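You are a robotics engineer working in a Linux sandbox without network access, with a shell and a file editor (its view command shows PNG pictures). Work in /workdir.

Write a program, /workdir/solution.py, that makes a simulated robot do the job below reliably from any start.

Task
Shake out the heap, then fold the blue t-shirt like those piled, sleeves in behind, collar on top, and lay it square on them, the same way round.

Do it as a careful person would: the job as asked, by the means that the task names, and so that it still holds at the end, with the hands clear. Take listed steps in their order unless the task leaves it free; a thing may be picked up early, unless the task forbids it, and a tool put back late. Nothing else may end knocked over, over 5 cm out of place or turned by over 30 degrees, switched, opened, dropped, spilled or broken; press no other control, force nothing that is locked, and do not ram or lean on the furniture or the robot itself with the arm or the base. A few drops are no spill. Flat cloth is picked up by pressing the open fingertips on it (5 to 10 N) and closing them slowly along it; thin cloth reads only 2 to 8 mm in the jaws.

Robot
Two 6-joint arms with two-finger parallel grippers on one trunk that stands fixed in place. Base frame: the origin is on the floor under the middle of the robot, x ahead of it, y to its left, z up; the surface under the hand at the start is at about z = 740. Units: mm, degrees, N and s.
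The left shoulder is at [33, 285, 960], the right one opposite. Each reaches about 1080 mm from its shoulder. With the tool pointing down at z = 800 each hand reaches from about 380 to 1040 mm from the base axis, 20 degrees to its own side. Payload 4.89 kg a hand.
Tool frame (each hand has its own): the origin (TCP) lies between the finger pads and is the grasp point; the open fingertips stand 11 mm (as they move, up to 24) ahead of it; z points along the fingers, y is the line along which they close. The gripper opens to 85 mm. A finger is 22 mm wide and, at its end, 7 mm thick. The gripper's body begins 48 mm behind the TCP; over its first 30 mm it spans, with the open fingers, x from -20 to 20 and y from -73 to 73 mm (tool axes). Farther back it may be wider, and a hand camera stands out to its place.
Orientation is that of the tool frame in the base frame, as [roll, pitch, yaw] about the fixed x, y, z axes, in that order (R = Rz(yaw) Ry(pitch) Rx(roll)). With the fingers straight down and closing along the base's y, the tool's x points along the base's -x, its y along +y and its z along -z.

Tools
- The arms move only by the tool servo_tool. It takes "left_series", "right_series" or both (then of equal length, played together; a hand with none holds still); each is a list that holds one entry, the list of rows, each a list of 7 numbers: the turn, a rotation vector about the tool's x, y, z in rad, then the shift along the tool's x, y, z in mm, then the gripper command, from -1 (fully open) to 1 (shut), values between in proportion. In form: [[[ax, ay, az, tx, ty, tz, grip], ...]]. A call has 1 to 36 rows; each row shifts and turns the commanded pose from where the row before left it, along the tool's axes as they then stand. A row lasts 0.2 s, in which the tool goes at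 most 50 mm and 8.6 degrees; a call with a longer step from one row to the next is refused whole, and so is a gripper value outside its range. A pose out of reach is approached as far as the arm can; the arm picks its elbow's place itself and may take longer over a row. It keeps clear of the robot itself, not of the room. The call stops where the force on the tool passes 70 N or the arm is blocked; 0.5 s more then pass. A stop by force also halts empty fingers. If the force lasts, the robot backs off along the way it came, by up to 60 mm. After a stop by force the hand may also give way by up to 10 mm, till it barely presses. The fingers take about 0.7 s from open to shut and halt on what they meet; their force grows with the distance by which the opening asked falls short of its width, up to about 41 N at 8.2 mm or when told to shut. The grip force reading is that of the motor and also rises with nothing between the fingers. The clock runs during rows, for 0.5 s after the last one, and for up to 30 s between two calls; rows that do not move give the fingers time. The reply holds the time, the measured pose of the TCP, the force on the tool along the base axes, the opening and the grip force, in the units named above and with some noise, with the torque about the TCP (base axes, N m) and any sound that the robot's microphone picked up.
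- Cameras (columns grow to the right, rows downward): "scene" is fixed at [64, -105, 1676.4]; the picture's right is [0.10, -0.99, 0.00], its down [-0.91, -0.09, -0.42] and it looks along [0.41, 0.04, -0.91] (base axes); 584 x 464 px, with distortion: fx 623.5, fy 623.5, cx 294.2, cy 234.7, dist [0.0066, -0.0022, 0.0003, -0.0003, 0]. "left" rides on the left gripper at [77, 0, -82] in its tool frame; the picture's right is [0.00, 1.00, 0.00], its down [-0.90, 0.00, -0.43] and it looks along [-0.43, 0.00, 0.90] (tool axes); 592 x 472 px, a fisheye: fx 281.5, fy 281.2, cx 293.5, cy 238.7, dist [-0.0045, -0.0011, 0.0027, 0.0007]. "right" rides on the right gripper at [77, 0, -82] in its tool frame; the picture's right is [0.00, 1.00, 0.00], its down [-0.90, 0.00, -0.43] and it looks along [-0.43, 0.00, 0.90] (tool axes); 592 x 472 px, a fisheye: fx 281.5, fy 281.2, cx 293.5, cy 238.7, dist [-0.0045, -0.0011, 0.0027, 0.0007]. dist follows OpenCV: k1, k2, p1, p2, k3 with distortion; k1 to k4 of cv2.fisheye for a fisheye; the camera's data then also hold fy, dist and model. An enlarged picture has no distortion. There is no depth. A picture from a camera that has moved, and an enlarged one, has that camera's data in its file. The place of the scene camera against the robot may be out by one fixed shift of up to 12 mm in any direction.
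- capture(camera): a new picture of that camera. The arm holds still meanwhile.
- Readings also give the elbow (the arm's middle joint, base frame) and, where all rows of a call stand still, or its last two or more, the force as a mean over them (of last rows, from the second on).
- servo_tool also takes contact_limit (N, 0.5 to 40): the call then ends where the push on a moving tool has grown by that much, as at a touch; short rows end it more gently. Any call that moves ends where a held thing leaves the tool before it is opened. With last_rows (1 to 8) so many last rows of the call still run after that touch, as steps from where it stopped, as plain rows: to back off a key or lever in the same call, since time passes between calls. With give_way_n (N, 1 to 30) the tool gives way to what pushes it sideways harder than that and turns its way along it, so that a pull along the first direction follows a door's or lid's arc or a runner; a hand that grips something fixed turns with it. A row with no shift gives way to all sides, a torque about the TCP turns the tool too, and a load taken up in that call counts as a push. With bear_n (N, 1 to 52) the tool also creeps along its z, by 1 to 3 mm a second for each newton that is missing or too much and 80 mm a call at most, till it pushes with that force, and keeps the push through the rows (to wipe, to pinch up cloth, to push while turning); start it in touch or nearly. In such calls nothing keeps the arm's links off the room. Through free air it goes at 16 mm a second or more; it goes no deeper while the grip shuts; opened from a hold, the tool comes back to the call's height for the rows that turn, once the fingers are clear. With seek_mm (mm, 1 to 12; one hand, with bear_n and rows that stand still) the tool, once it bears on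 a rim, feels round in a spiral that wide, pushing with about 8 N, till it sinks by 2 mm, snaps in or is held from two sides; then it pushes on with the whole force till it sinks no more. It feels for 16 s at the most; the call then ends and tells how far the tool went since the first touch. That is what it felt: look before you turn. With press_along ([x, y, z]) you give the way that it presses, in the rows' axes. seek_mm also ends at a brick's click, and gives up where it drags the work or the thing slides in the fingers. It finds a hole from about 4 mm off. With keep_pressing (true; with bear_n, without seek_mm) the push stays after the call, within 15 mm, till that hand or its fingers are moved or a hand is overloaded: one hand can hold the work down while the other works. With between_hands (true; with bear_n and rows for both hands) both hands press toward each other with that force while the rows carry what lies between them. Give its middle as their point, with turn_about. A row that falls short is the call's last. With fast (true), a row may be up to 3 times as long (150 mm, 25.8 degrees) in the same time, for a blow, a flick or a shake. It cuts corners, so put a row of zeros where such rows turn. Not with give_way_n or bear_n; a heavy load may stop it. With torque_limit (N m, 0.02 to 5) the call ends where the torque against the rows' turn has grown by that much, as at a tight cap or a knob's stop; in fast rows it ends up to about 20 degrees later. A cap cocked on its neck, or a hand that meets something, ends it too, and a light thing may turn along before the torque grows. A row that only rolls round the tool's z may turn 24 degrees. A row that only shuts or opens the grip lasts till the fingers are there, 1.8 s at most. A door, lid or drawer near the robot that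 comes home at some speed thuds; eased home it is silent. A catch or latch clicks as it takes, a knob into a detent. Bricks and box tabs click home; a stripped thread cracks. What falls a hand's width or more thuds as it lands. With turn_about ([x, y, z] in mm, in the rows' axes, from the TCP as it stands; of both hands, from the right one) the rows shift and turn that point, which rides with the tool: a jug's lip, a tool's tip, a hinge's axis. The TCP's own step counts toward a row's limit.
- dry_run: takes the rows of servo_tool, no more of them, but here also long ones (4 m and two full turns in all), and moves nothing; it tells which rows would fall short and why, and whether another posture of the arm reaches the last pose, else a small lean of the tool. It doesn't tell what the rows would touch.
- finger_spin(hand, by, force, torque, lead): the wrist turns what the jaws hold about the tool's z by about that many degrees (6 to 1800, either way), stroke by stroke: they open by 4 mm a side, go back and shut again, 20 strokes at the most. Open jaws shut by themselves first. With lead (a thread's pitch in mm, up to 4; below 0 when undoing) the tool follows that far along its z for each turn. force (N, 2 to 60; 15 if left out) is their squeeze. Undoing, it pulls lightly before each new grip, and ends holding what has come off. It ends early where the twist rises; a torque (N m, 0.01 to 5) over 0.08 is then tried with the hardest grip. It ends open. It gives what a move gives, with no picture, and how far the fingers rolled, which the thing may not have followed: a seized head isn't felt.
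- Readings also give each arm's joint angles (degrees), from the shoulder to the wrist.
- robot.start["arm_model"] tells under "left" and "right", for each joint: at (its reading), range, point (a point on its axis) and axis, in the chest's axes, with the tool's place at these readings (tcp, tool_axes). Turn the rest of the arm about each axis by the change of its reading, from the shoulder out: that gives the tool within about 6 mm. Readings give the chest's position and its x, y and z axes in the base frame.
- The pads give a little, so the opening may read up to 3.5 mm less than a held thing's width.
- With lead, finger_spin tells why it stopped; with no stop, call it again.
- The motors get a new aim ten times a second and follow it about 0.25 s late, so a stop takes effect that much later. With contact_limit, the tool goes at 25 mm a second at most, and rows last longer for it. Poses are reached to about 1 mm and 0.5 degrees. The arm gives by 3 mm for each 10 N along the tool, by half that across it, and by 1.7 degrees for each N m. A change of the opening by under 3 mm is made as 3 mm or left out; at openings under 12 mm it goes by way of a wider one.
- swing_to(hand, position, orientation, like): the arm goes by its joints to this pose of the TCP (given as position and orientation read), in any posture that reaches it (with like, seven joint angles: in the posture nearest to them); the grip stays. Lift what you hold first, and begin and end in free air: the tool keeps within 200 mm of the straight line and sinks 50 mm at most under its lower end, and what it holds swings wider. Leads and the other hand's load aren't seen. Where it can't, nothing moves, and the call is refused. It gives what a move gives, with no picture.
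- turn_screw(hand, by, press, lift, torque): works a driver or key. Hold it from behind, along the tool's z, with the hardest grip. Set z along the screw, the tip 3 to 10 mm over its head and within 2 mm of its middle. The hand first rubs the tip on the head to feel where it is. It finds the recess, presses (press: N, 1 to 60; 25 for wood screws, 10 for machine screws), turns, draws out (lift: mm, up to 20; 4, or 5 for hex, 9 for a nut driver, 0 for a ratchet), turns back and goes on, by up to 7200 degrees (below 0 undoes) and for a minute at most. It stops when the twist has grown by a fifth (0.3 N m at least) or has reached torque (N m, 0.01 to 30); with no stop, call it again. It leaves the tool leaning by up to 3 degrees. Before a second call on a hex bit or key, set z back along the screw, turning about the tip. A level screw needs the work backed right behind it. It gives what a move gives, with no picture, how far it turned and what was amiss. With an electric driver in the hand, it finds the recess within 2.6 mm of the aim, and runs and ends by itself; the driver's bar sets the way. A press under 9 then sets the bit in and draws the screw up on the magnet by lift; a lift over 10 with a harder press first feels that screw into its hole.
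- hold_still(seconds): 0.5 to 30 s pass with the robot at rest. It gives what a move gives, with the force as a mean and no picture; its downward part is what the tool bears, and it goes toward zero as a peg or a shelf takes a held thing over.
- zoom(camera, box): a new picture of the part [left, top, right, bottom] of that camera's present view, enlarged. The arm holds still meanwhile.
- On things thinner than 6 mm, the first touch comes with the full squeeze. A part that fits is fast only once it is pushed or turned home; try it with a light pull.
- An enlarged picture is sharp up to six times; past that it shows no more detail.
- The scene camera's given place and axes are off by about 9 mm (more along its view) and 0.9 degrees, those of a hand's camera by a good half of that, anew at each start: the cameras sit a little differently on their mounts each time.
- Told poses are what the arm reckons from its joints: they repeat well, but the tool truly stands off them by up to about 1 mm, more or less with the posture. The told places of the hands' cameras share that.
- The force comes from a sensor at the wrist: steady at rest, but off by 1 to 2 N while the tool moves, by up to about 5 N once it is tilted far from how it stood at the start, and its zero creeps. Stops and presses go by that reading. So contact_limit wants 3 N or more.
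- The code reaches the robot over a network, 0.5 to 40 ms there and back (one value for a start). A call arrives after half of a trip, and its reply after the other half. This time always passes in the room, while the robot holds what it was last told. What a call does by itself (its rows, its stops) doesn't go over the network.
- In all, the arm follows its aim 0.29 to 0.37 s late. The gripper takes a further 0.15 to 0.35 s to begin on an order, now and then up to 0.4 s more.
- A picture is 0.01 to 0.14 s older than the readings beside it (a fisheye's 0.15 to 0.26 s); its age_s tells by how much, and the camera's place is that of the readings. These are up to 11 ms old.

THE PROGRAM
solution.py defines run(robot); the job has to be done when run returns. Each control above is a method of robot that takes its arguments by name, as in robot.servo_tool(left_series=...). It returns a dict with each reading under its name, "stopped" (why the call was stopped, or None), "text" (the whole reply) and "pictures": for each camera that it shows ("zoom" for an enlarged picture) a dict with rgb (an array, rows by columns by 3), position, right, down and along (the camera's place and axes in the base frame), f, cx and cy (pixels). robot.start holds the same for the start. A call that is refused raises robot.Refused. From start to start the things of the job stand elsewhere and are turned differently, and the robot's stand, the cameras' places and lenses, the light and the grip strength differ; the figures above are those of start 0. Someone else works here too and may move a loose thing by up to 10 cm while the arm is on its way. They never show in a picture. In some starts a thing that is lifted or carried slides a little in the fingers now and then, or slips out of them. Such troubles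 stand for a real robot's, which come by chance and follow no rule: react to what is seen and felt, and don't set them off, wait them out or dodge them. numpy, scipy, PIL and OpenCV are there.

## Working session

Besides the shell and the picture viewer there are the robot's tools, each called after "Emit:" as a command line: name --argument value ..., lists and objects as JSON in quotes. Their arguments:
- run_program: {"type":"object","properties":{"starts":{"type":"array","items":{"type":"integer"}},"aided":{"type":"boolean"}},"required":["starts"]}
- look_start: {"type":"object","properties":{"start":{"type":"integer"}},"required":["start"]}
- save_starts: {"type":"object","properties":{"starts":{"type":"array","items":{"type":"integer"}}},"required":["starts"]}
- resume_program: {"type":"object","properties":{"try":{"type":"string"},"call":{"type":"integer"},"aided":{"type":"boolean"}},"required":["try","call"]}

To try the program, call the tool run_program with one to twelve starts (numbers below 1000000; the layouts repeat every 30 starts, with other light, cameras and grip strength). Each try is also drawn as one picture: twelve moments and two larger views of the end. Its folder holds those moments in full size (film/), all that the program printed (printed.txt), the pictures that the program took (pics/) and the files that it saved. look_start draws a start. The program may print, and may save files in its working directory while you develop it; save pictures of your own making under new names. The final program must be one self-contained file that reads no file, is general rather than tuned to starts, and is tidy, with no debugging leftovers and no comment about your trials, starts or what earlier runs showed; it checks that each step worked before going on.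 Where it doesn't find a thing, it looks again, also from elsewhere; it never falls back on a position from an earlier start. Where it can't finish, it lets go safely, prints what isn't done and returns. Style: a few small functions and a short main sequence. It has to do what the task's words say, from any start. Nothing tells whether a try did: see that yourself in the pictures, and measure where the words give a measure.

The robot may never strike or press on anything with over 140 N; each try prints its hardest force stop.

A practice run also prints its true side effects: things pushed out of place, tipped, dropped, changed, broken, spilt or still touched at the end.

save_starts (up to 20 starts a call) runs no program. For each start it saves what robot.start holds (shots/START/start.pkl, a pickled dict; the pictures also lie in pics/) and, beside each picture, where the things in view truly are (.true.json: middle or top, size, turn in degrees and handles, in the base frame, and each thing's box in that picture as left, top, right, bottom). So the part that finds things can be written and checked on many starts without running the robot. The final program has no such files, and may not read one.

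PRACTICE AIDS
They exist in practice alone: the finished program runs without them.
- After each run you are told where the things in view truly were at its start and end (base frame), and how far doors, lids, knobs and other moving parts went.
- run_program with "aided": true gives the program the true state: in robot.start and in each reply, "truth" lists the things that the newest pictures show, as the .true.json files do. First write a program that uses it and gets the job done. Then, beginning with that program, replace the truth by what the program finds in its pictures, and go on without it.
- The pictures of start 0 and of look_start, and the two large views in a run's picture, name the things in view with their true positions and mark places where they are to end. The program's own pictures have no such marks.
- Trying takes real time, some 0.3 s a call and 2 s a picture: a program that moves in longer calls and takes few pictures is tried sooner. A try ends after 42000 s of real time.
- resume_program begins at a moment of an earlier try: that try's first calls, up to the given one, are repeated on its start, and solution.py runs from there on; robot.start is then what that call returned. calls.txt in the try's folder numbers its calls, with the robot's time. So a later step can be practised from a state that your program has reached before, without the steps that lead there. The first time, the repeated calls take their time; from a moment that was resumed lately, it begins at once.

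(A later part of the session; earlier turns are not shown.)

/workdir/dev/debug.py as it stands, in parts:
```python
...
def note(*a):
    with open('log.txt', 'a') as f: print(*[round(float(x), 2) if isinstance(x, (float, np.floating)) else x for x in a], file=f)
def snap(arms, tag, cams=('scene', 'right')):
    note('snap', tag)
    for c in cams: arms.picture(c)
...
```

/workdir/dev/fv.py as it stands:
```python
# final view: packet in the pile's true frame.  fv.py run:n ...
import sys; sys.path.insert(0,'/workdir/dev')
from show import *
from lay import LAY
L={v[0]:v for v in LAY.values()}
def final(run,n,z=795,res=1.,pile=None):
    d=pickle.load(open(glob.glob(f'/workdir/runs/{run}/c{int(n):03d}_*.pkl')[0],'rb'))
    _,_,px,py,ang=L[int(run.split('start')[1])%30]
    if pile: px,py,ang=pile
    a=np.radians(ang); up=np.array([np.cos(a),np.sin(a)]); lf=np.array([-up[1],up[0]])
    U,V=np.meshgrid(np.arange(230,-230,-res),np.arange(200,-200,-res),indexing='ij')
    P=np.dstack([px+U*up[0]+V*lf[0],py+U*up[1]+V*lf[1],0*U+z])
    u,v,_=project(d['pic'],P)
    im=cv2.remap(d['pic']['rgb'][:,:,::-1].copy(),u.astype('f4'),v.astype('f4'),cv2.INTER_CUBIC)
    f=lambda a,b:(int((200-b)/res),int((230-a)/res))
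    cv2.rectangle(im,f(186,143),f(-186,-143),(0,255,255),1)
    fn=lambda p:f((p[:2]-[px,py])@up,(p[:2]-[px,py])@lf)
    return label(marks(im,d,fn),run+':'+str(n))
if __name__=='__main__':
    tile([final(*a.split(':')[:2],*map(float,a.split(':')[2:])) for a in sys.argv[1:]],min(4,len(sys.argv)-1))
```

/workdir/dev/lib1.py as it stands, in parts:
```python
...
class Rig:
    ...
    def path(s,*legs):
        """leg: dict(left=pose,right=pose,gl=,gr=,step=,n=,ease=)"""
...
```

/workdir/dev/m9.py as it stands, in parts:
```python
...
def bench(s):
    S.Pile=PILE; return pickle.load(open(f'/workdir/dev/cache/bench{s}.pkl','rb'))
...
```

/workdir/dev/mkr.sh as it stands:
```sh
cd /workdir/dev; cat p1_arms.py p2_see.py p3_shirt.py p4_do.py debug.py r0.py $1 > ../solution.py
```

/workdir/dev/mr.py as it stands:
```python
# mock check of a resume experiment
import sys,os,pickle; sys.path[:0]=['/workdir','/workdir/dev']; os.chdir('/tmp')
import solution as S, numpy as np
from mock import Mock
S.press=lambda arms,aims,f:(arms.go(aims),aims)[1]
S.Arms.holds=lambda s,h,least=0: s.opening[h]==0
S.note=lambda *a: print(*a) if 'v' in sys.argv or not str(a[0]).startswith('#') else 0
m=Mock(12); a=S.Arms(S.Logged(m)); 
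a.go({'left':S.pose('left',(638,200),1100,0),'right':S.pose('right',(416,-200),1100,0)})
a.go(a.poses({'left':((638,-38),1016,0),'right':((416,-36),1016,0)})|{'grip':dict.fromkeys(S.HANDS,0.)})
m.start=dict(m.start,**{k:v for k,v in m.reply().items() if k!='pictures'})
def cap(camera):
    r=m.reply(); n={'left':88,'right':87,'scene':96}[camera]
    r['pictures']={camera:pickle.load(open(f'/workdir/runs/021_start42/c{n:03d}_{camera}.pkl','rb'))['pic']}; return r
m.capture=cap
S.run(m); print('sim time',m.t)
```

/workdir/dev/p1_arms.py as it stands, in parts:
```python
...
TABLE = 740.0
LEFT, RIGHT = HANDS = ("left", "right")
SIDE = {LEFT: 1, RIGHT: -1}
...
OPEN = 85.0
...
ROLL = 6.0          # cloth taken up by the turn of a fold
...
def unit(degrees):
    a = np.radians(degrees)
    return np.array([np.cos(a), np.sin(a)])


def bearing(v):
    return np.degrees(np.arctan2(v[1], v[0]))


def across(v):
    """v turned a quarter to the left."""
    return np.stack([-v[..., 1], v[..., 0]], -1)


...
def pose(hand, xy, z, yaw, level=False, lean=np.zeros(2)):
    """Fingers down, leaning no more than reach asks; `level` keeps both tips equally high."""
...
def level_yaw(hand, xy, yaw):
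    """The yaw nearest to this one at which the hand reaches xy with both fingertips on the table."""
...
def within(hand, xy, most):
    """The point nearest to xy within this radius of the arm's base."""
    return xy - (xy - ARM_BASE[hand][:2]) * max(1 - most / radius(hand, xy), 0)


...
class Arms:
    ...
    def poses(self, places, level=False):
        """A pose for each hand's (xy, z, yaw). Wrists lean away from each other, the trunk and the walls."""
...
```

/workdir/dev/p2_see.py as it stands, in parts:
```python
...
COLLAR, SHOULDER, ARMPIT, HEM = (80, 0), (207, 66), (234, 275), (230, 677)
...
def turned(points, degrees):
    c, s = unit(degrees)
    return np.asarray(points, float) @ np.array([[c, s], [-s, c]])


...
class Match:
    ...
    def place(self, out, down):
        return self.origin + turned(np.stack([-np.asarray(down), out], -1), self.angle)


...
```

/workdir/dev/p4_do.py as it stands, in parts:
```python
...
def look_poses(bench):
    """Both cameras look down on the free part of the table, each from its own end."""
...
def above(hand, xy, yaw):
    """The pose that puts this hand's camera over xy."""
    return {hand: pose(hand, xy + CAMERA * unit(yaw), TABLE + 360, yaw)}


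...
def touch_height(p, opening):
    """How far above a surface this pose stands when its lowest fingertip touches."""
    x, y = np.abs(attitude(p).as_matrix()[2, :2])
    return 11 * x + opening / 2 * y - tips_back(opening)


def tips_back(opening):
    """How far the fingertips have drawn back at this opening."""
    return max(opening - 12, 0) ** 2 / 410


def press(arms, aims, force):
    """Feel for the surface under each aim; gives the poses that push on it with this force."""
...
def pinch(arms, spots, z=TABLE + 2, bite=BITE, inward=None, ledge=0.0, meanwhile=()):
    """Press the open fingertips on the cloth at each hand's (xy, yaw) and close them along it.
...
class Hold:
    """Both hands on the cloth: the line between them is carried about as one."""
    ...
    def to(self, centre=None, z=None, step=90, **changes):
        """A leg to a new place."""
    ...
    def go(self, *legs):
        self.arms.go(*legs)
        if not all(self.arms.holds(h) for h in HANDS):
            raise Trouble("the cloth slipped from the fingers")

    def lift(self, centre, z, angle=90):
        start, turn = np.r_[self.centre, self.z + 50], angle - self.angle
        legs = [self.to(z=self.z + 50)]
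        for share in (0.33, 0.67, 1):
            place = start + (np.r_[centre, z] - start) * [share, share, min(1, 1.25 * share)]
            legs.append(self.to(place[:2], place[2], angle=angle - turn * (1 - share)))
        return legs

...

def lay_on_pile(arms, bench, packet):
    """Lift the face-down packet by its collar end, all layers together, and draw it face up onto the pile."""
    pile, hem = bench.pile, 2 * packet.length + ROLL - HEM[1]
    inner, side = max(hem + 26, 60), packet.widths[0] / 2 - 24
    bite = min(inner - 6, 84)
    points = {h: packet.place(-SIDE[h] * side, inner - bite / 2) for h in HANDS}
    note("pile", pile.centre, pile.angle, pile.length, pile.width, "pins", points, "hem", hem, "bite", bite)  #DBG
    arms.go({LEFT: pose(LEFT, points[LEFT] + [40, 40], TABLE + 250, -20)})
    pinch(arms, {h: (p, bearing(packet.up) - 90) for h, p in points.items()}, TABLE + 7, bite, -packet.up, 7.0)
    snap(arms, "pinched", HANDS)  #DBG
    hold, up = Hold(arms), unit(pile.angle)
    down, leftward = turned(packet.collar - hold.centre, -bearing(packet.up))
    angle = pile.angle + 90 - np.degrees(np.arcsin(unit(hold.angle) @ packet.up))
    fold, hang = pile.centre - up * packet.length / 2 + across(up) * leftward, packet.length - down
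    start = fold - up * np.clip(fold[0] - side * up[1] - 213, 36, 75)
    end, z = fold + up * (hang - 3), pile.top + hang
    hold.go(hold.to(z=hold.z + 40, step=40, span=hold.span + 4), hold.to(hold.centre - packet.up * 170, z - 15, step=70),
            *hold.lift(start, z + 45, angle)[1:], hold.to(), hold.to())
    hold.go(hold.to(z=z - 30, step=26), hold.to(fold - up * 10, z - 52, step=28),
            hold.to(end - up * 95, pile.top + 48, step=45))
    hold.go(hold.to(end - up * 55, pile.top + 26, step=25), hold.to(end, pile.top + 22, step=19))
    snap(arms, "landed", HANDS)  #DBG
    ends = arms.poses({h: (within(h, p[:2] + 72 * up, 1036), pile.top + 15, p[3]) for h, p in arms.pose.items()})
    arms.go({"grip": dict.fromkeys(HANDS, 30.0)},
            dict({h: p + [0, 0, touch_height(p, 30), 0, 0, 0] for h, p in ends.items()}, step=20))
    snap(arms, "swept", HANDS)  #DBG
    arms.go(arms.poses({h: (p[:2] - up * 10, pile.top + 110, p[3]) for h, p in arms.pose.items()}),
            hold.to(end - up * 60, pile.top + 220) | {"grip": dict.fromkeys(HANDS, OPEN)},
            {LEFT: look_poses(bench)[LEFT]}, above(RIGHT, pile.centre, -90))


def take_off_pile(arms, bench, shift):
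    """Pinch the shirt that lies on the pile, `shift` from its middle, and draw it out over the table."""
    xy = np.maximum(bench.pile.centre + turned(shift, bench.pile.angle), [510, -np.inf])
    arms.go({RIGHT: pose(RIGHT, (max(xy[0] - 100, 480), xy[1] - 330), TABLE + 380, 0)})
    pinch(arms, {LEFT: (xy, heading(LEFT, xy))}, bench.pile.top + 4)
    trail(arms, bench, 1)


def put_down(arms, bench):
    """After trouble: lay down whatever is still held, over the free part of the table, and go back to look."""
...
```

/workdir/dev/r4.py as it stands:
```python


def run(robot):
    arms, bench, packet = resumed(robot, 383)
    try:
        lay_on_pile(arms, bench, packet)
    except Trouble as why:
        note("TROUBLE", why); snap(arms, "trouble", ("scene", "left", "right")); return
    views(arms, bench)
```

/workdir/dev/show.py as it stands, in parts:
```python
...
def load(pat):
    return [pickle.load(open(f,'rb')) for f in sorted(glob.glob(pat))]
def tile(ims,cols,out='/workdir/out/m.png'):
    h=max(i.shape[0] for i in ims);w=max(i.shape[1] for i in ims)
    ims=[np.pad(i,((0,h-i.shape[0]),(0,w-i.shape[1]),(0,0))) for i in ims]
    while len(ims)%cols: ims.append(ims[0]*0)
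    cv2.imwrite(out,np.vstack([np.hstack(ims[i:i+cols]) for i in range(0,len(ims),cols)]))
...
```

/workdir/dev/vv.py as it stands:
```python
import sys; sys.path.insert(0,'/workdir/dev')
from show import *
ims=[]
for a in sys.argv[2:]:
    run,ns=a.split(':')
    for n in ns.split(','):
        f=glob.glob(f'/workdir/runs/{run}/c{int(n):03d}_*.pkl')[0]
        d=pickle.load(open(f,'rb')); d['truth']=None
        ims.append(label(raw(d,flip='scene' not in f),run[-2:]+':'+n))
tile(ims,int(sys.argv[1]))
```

View /workdir/out/m.png

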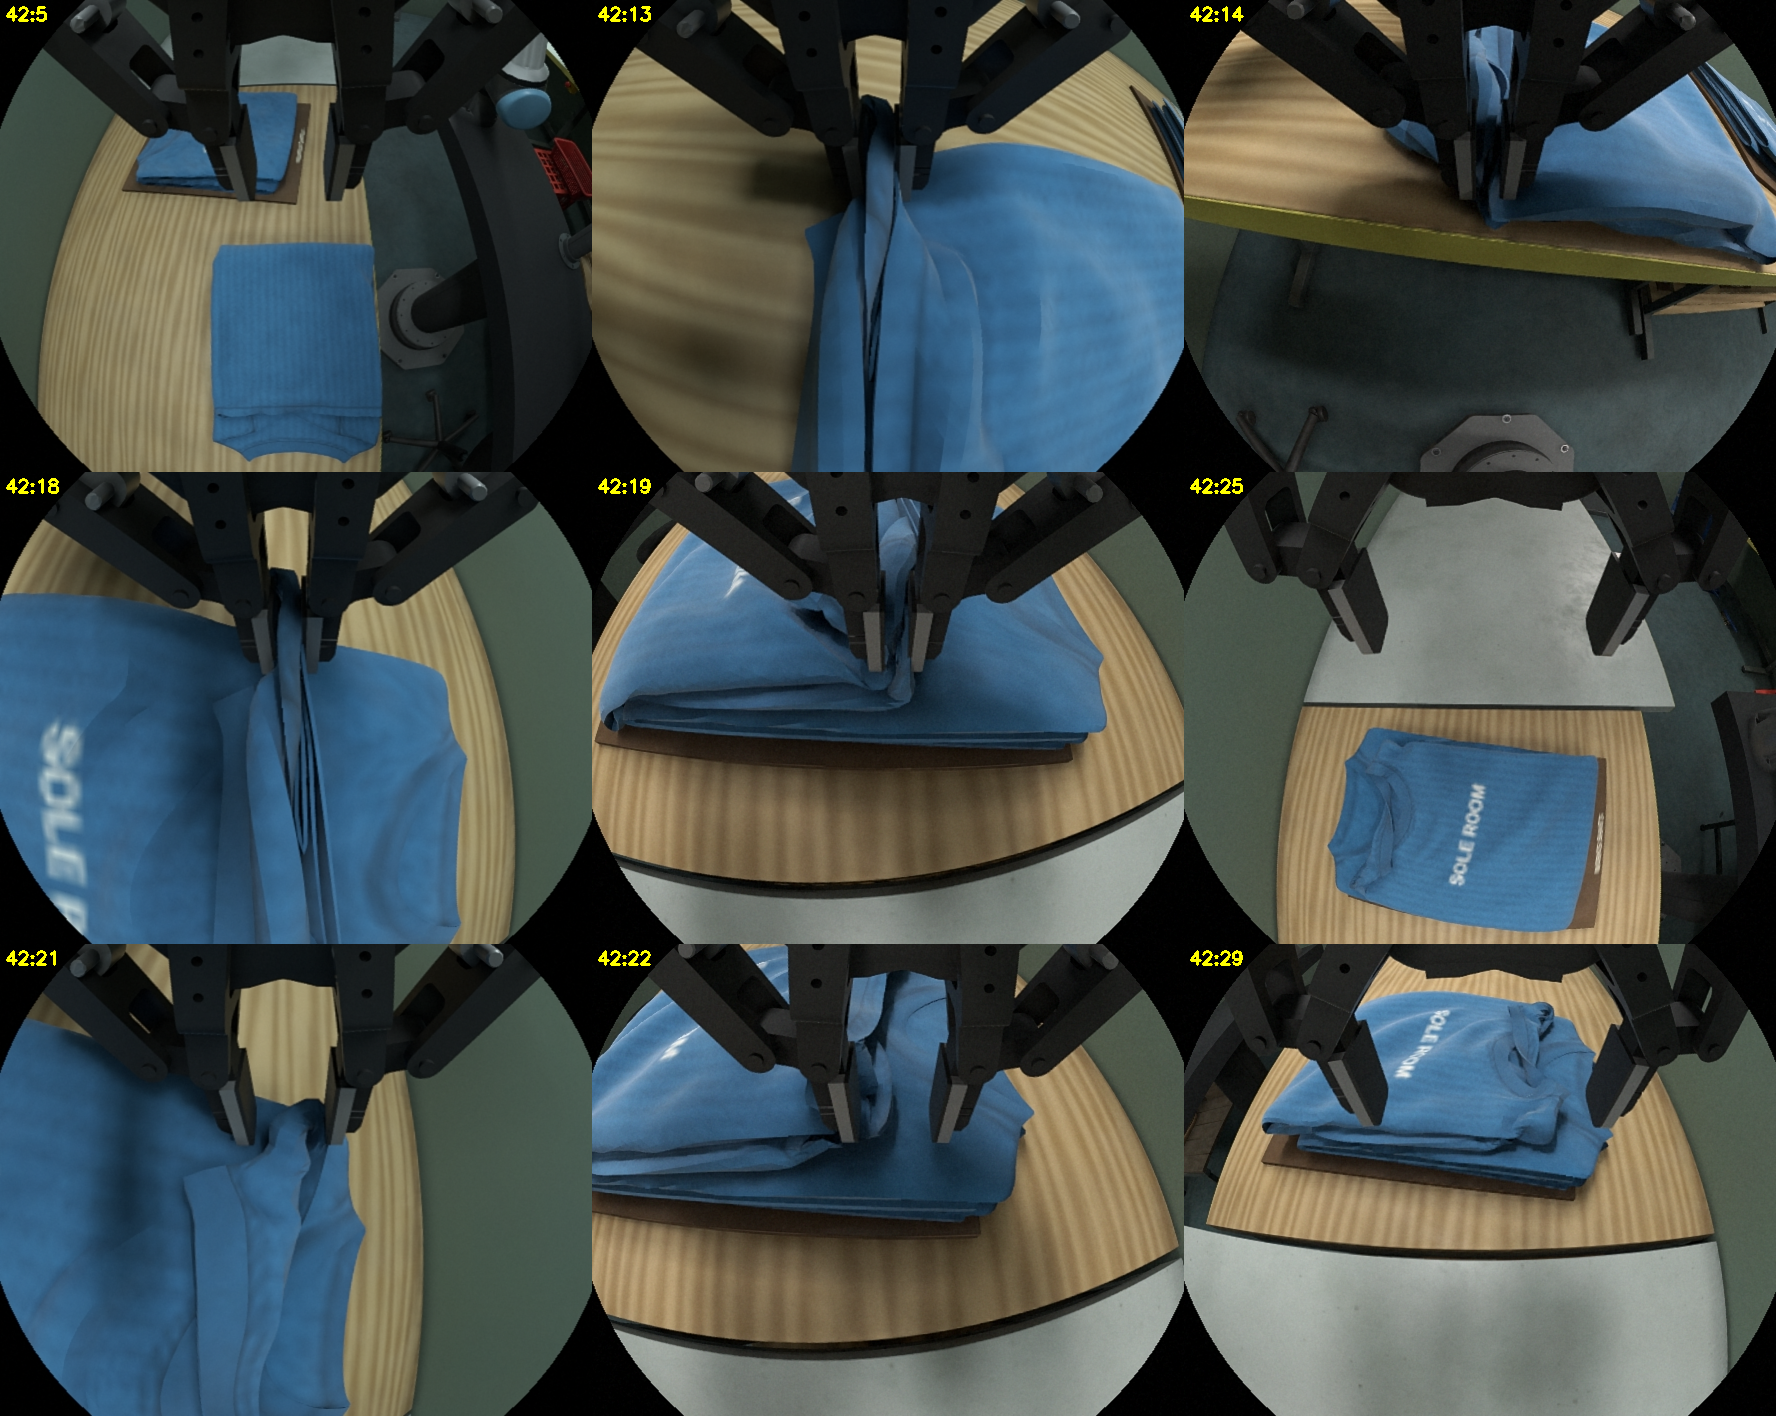

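```bash
cd /workdir; cat > /tmp/q.py <<'E'
import sys; sys.path.insert(0,'/workdir/dev')
from fv import *
ims=[final('026_start42',4,z,0.6) for z in (772,785)]+[final('026_start42',26,797,0.6)]
tile(ims,3)
E
python /tmp/q.py; cp out/m.png out/a1.png; python dev/vv.py 2 026_start42:20,30 027_start42:19,29; cp out/m.png out/a2.png; grep -n "cap right" runs/021_start42/log.txt | head -5; python - <<'E'
import json,glob
for s in range(0,30,3):
    for c in ('scene','right'):
        t=[x for x in json.load(open(f'/workdir/shots/{s}/pics/000_{c}.true.json'))['things'] if 'folded' in x['name']]
        if t: print(s,[(x['size'],x['foot_top_z']) for x in t]); break
E
```

```text
3:#3 cap right [[734, 109, 742], [698, 114, 741], [703, 185, 770], [707, 171, 744]] [565.0, 110.0, 819.0] 0.13
12:#11 cap right [[734, 109, 742], [698, 114, 741], [703, 185, 770], [707, 171, 744]] [565.0, 110.0, 819.0] 0.13
14:#13 cap right [[734, 109, 742], [698, 114, 741], [703, 185, 770], [707, 171, 744]] [565.0, 110.0, 819.0] 0.13
16:#14 cap right [[734, 109, 742], [698, 114, 741], [703, 185, 770], [707, 171, 744]] [565.0, 110.0, 819.0] 0.13
20:#17 cap right [[734, 109, 742], [698, 114, 741], [703, 185, 770], [707, 171, 744]] [565.0, 110.0, 819.0] 0.13
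0 [([286.0, 372.0, 20.0], [768.0, 787.0]), ([286.0, 372.0, 20.0], [744.0, 770.0])]
3 [([286.0, 372.0, 20.0], [768.0, 787.0]), ([286.0, 372.0, 20.0], [744.0, 770.0])]
6 [([286.0, 372.0, 20.0], [768.0, 787.0]), ([286.0, 372.0, 20.0], [744.0, 770.0])]
9 [([286.0, 372.0, 20.0], [768.0, 787.0]), ([286.0, 372.0, 20.0], [744.0, 770.0])]
12 [([286.0, 372.0, 20.0], [768.0, 787.0]), ([286.0, 372.0, 20.0], [744.0, 770.0])]
15 [([286.0, 372.0, 20.0], [768.0, 787.0]), ([286.0, 372.0, 20.0], [744.0, 770.0])]
18 [([286.0, 372.0, 20.0], [768.0, 787.0]), ([286.0, 372.0, 20.0], [744.0, 770.0])]
21 [([286.0, 372.0, 20.0], [768.0, 787.0]), ([286.0, 372.0, 20.0], [744.0, 770.0])]
24 [([286.0, 372.0, 20.0], [768.0, 787.0]), ([286.0, 372.0, 20.0], [744.0, 770.0])]
27 [([286.0, 372.0, 20.0], [768.0, 787.0]), ([286.0, 372.0, 20.0], [744.0, 770.0])]
```

View /workdir/out/a1.png

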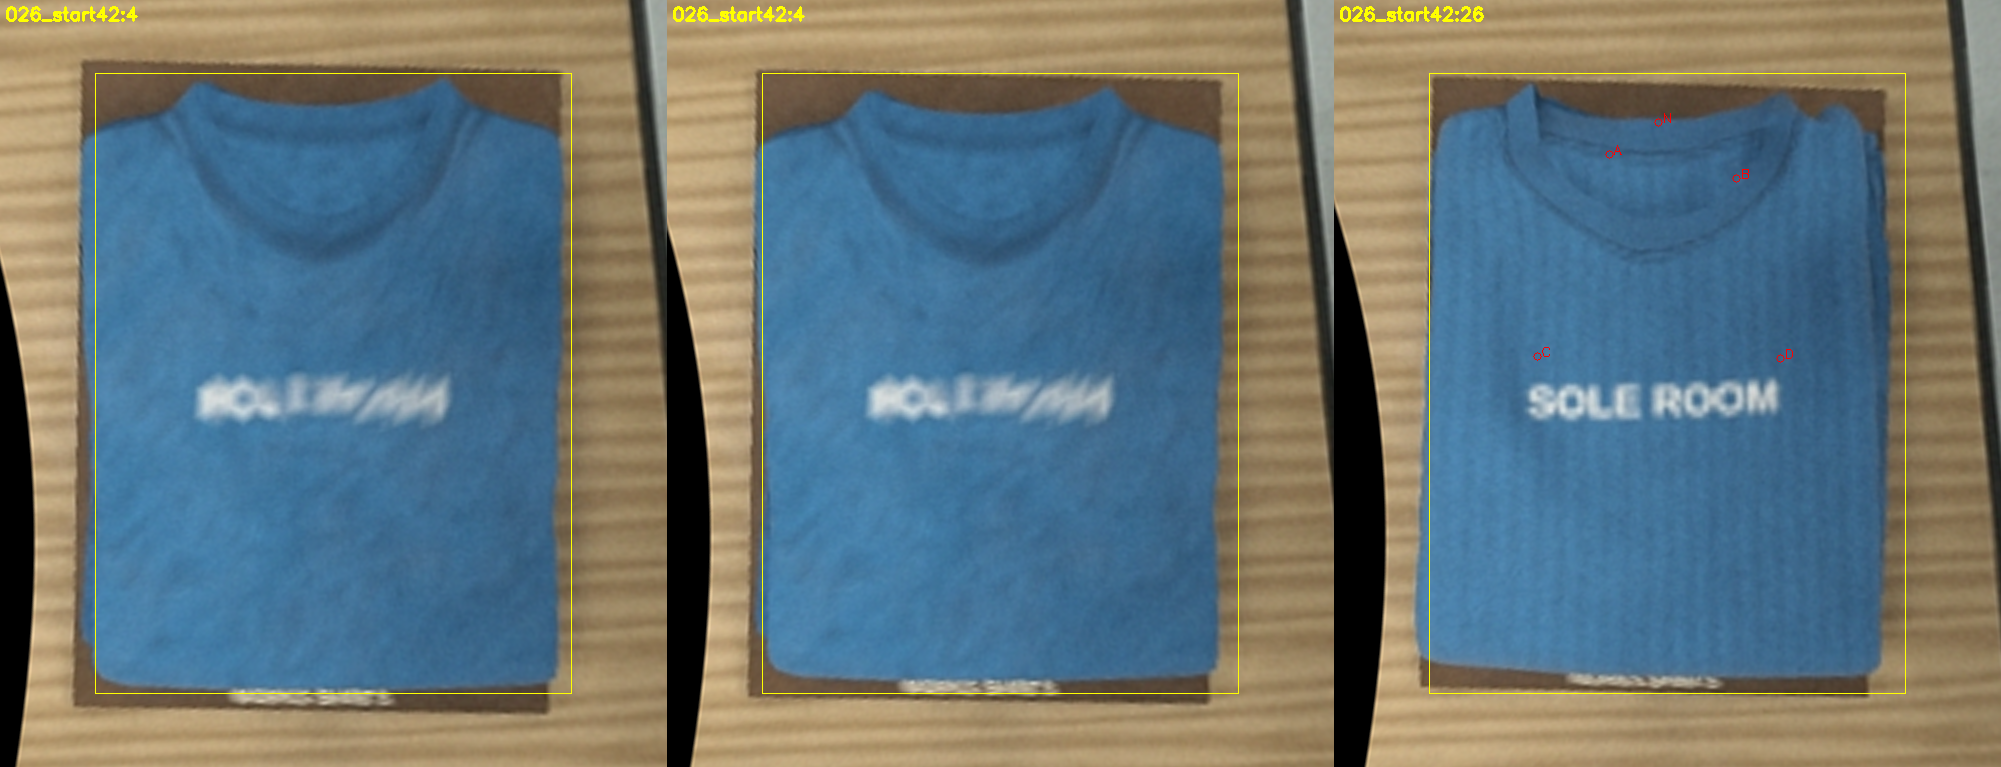

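```bash
cd /workdir; python - <<'E'
s=open('dev/p4_do.py').read()
a=s.index('def lay_on_pile'); b=s.index('def take_off_pile')
new='''def lay_on_pile(arms, bench, packet):
    """Lift the face-down packet by its collar end, all layers together, and draw it face up onto the pile."""
    pile, hem = bench.pile, 2 * packet.length + ROLL - HEM[1]
    inner, side = max(hem + 17, 60), packet.widths[0] / 2 - 24
    bite = min(inner - 6, 80)
    points = {h: packet.place(-SIDE[h] * side, inner - bite / 2) for h in HANDS}
    note("pile", pile.centre, pile.angle, pile.length, pile.width, "pins", points, "hem", hem, "bite", bite)  #DBG
    arms.go({LEFT: pose(LEFT, points[LEFT] + [40, 40], TABLE + 250, -20)})
    pinch(arms, {h: (p, bearing(packet.up) - 90) for h, p in points.items()}, TABLE + 7, bite, -packet.up, 7.0)
    snap(arms, "pinched", HANDS)  #DBG
    hold, up = Hold(arms), unit(pile.angle)
    down, leftward = turned(packet.collar - hold.centre, -bearing(packet.up))
    angle = pile.angle + 90 - np.degrees(np.arcsin(unit(hold.angle) @ packet.up))
    fold, hang = pile.centre - up * packet.length / 2 + across(up) * leftward, packet.length - down
    start = fold - up * np.clip(fold[0] - side * up[1] - 215, 30, 70)
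    end, z = fold + up * hang, pile.top + hang
    hold.go(hold.to(z=hold.z + 40, step=40, span=hold.span + 4), hold.to(hold.centre - packet.up * 170, z - 15, step=70),
            *hold.lift(start, z + 45, angle)[1:], hold.to(), hold.to())
    hold.go(hold.to(z=z - 18, step=24), hold.to(fold + up * 10, z - 24, step=28),
            hold.to(end - up * 65, pile.top + 66, step=45), hold.to(end, pile.top + 34, step=19),
            hold.to(z=pile.top + 24))
    snap(arms, "landed", HANDS)  #DBG
    spots = {h: p[:2] for h, p in arms.pose.items()}
    ends = arms.poses({h: (within(h, p[:2] + 45 * up, 1036), pile.top + 20, p[3]) for h, p in arms.pose.items()})
    arms.go({"grip": dict.fromkeys(HANDS, 30.0)},
            dict({h: p + [0, 0, touch_height(p, 30), 0, 0, 0] for h, p in ends.items()}, step=20))
    snap(arms, "swept", HANDS)  #DBG
    arms.go(arms.poses({h: (p[:2] + up * 10, pile.top + 100, p[3]) for h, p in arms.pose.items()}), {}, {}, {}, {}, {})
    snap(arms, "risen", HANDS)  #DBG
    stroke(arms, {h: p - up * 25 for h, p in spots.items()}, up, pile.top + 10)
    snap(arms, "stroked", HANDS)  #DBG
    arms.go(arms.poses({h: (p[:2], pile.top + 100, p[3]) for h, p in arms.pose.items()}),
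            hold.to(end - up * 60, pile.top + 220) | {"grip": dict.fromkeys(HANDS, OPEN)},
            {LEFT: look_poses(bench)[LEFT]}, above(RIGHT, pile.centre, -90))


def stroke(arms, points, way, z):
    """Hold the cloth down with one fingertip of each hand and smooth it along `way` with the other."""
    yaws = {h: level_yaw(h, xy + 35 * way, arms.pose[h][3]) for h, xy in points.items()}

    def over(height):
        return arms.poses({h: (xy, z + height, yaws[h]) for h, xy in points.items()}, level=height < 60)

    def opened(p, opening):
        jaws = unit(p[3] + 90) * np.sign(unit(p[3] + 90) @ way)
        return p + np.r_[jaws * (opening - 14) / 2, -tips_back(opening), 0, 0, 0]

    arms.go(dict(over(80), grip=dict.fromkeys(points, 14.0)), dict(over(14), step=70), {})
    pressed = press(arms, {h: p + [0, 0, touch_height(p, 0), 0, 0, 0] for h, p in over(0).items()}, 6)
    snap(arms, "pressed", HANDS)  #DBG
    arms.go(*[{h: opened(p, opening) for h, p in pressed.items()} | {"grip": dict.fromkeys(points, opening)}
              for opening in np.linspace(14, 82, 9)], {})


'''
open('dev/p4_do.py','w').write(s[:a]+new+s[b:])
E
sh dev/mkr.sh r4.py; python dev/mr.py v | tail -42 | cut -c1-200
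```

```text
#7 rows 12 t=13.5 (+2.9) real 0 |l [644 294 785] F[0 0 0] w54.0 |r [419 293 785] F[0 0 0] w54.0 
#8 rows 1 t=14.2 (+0.7) real 0 |l [644 296 764] F[0 0 0] w54.0 |r [419 296 764] F[0 0 0] w54.0 
#9 rows 11 t=16.9 (+2.7) real 0 |l [644 271 771] F[0 0 0] w4.0 |r [419 270 771] F[0 0 0] w4.0 
snap pinched
#10 cap left
#11 cap right
#12 rows 14 t=20.2 (+3.3) real 0 |l [ 484 -173 1144] F[0 0 0] w4.0 |r [ 460 -401 1144] F[0 0 0] w4.0 
#13 rows 18 t=24.3 (+4.1) real 0 |l [ 833 -205  830] F[0 0 0] w4.0 |r [ 819 -437  833] F[0 0 0] w4.0 
snap landed
#14 cap left
#15 cap right
#16 rows 4 t=25.6 (+1.3) real 0 |l [ 868 -204  834] F[0 0 0] w30.0 |r [ 863 -442  828] F[0 0 0] w30.0 
snap swept
#17 cap left
#18 cap right
#19 rows 6 t=27.3 (+1.7) real 0 |l [ 877 -204  903] F[0 0 0] w30.0 |r [ 873 -443  909] F[0 0 0] w30.0 
snap risen
#20 cap left
#21 cap right
#22 rows 4 t=28.6 (+1.3) real 0 |l [ 813 -200  831] F[0 0 0] w14.0 |r [ 794 -435  833] F[0 0 0] w14.0 
#23 rows 1 t=29.3 (+0.7) real 0 |l [ 813 -200  821] F[0 0 0] w14.0 |r [ 794 -435  819] F[0 0 0] w14.0 
snap pressed
#24 cap left
#25 cap right
#26 rows 10 t=31.8 (+2.5) real 0 |l [ 843 -185  809] F[0 0 0] w82.0 |r [ 828 -438  807] F[0 0 0] w82.0 
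snap stroked
#27 cap left
#28 cap right
#29 rows 24 t=37.1 (+5.3) real 0 |l [ 693  456 1104] F[0 0 0] w85.0 |r [ 716 -389 1124] F[0 0 0] w85.0 
snap end
#30 cap scene
#31 cap right
topped over 0.0 print 796 771 [-6.6  0.1] [-6.3 -0.8]
slope -0.004226206036210479
topped True
#32 rows 10 t=39.6 (+2.5) real 0 |r [ 716 -235 1124] F[0 0 0] w85.0 
snap turned
#33 cap right
#34 rows 4 t=40.9 (+1.3) real 0 |r [ 806 -512  934] F[0 0 0] w85.0 
snap turned
#35 cap right
sim time 40.90000000000004
```

Emit:
resume_program --try "021_start42" --call 81 --aided true

```text
start 42: the program ran to its end; ended at 209 s after 36 calls; force stops 0; side effects: none; picture: runs/028_start42/film.png
truly, at the start (base frame, mm): blue works t-shirt middle [628.0, 112.0, 786.0], its own corners (two of the hem, then the upper outer ends) [[734.0, 109.0, 742.0], [698.0, 114.0, 741.0], [703.0, 185.0, 770.0], [707.0, 171.0, 744.0]], the middle of its top edge [565.0, 110.0, 819.0], 13% lying open; folded blue t-shirt middle [719.0, -312.0, 777.0], turned -96.0 degrees; folded blue t-shirt middle [735.0, -315.0, 757.0], turned -98.0 degrees; shirt board middle [715.0, -307.0, 744.0], turned -97.0 degrees
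truly, at the end (base frame, mm): blue works t-shirt middle [696.0, -319.0, 799.0], its own corners (two of the hem, then the upper outer ends) [[825.0, -281.0, 795.0], [810.0, -365.0, 795.0], [749.0, -238.0, 802.0], [754.0, -389.0, 799.0]], the middle of its top edge [861.0, -330.0, 789.0], 27% lying open; folded blue t-shirt middle [719.0, -312.0, 777.0], turned -96.0 degrees; folded blue t-shirt middle [735.0, -315.0, 757.0], turned -98.0 degrees; shirt board middle [715.0, -307.0, 744.0], turned -97.0 degrees
```

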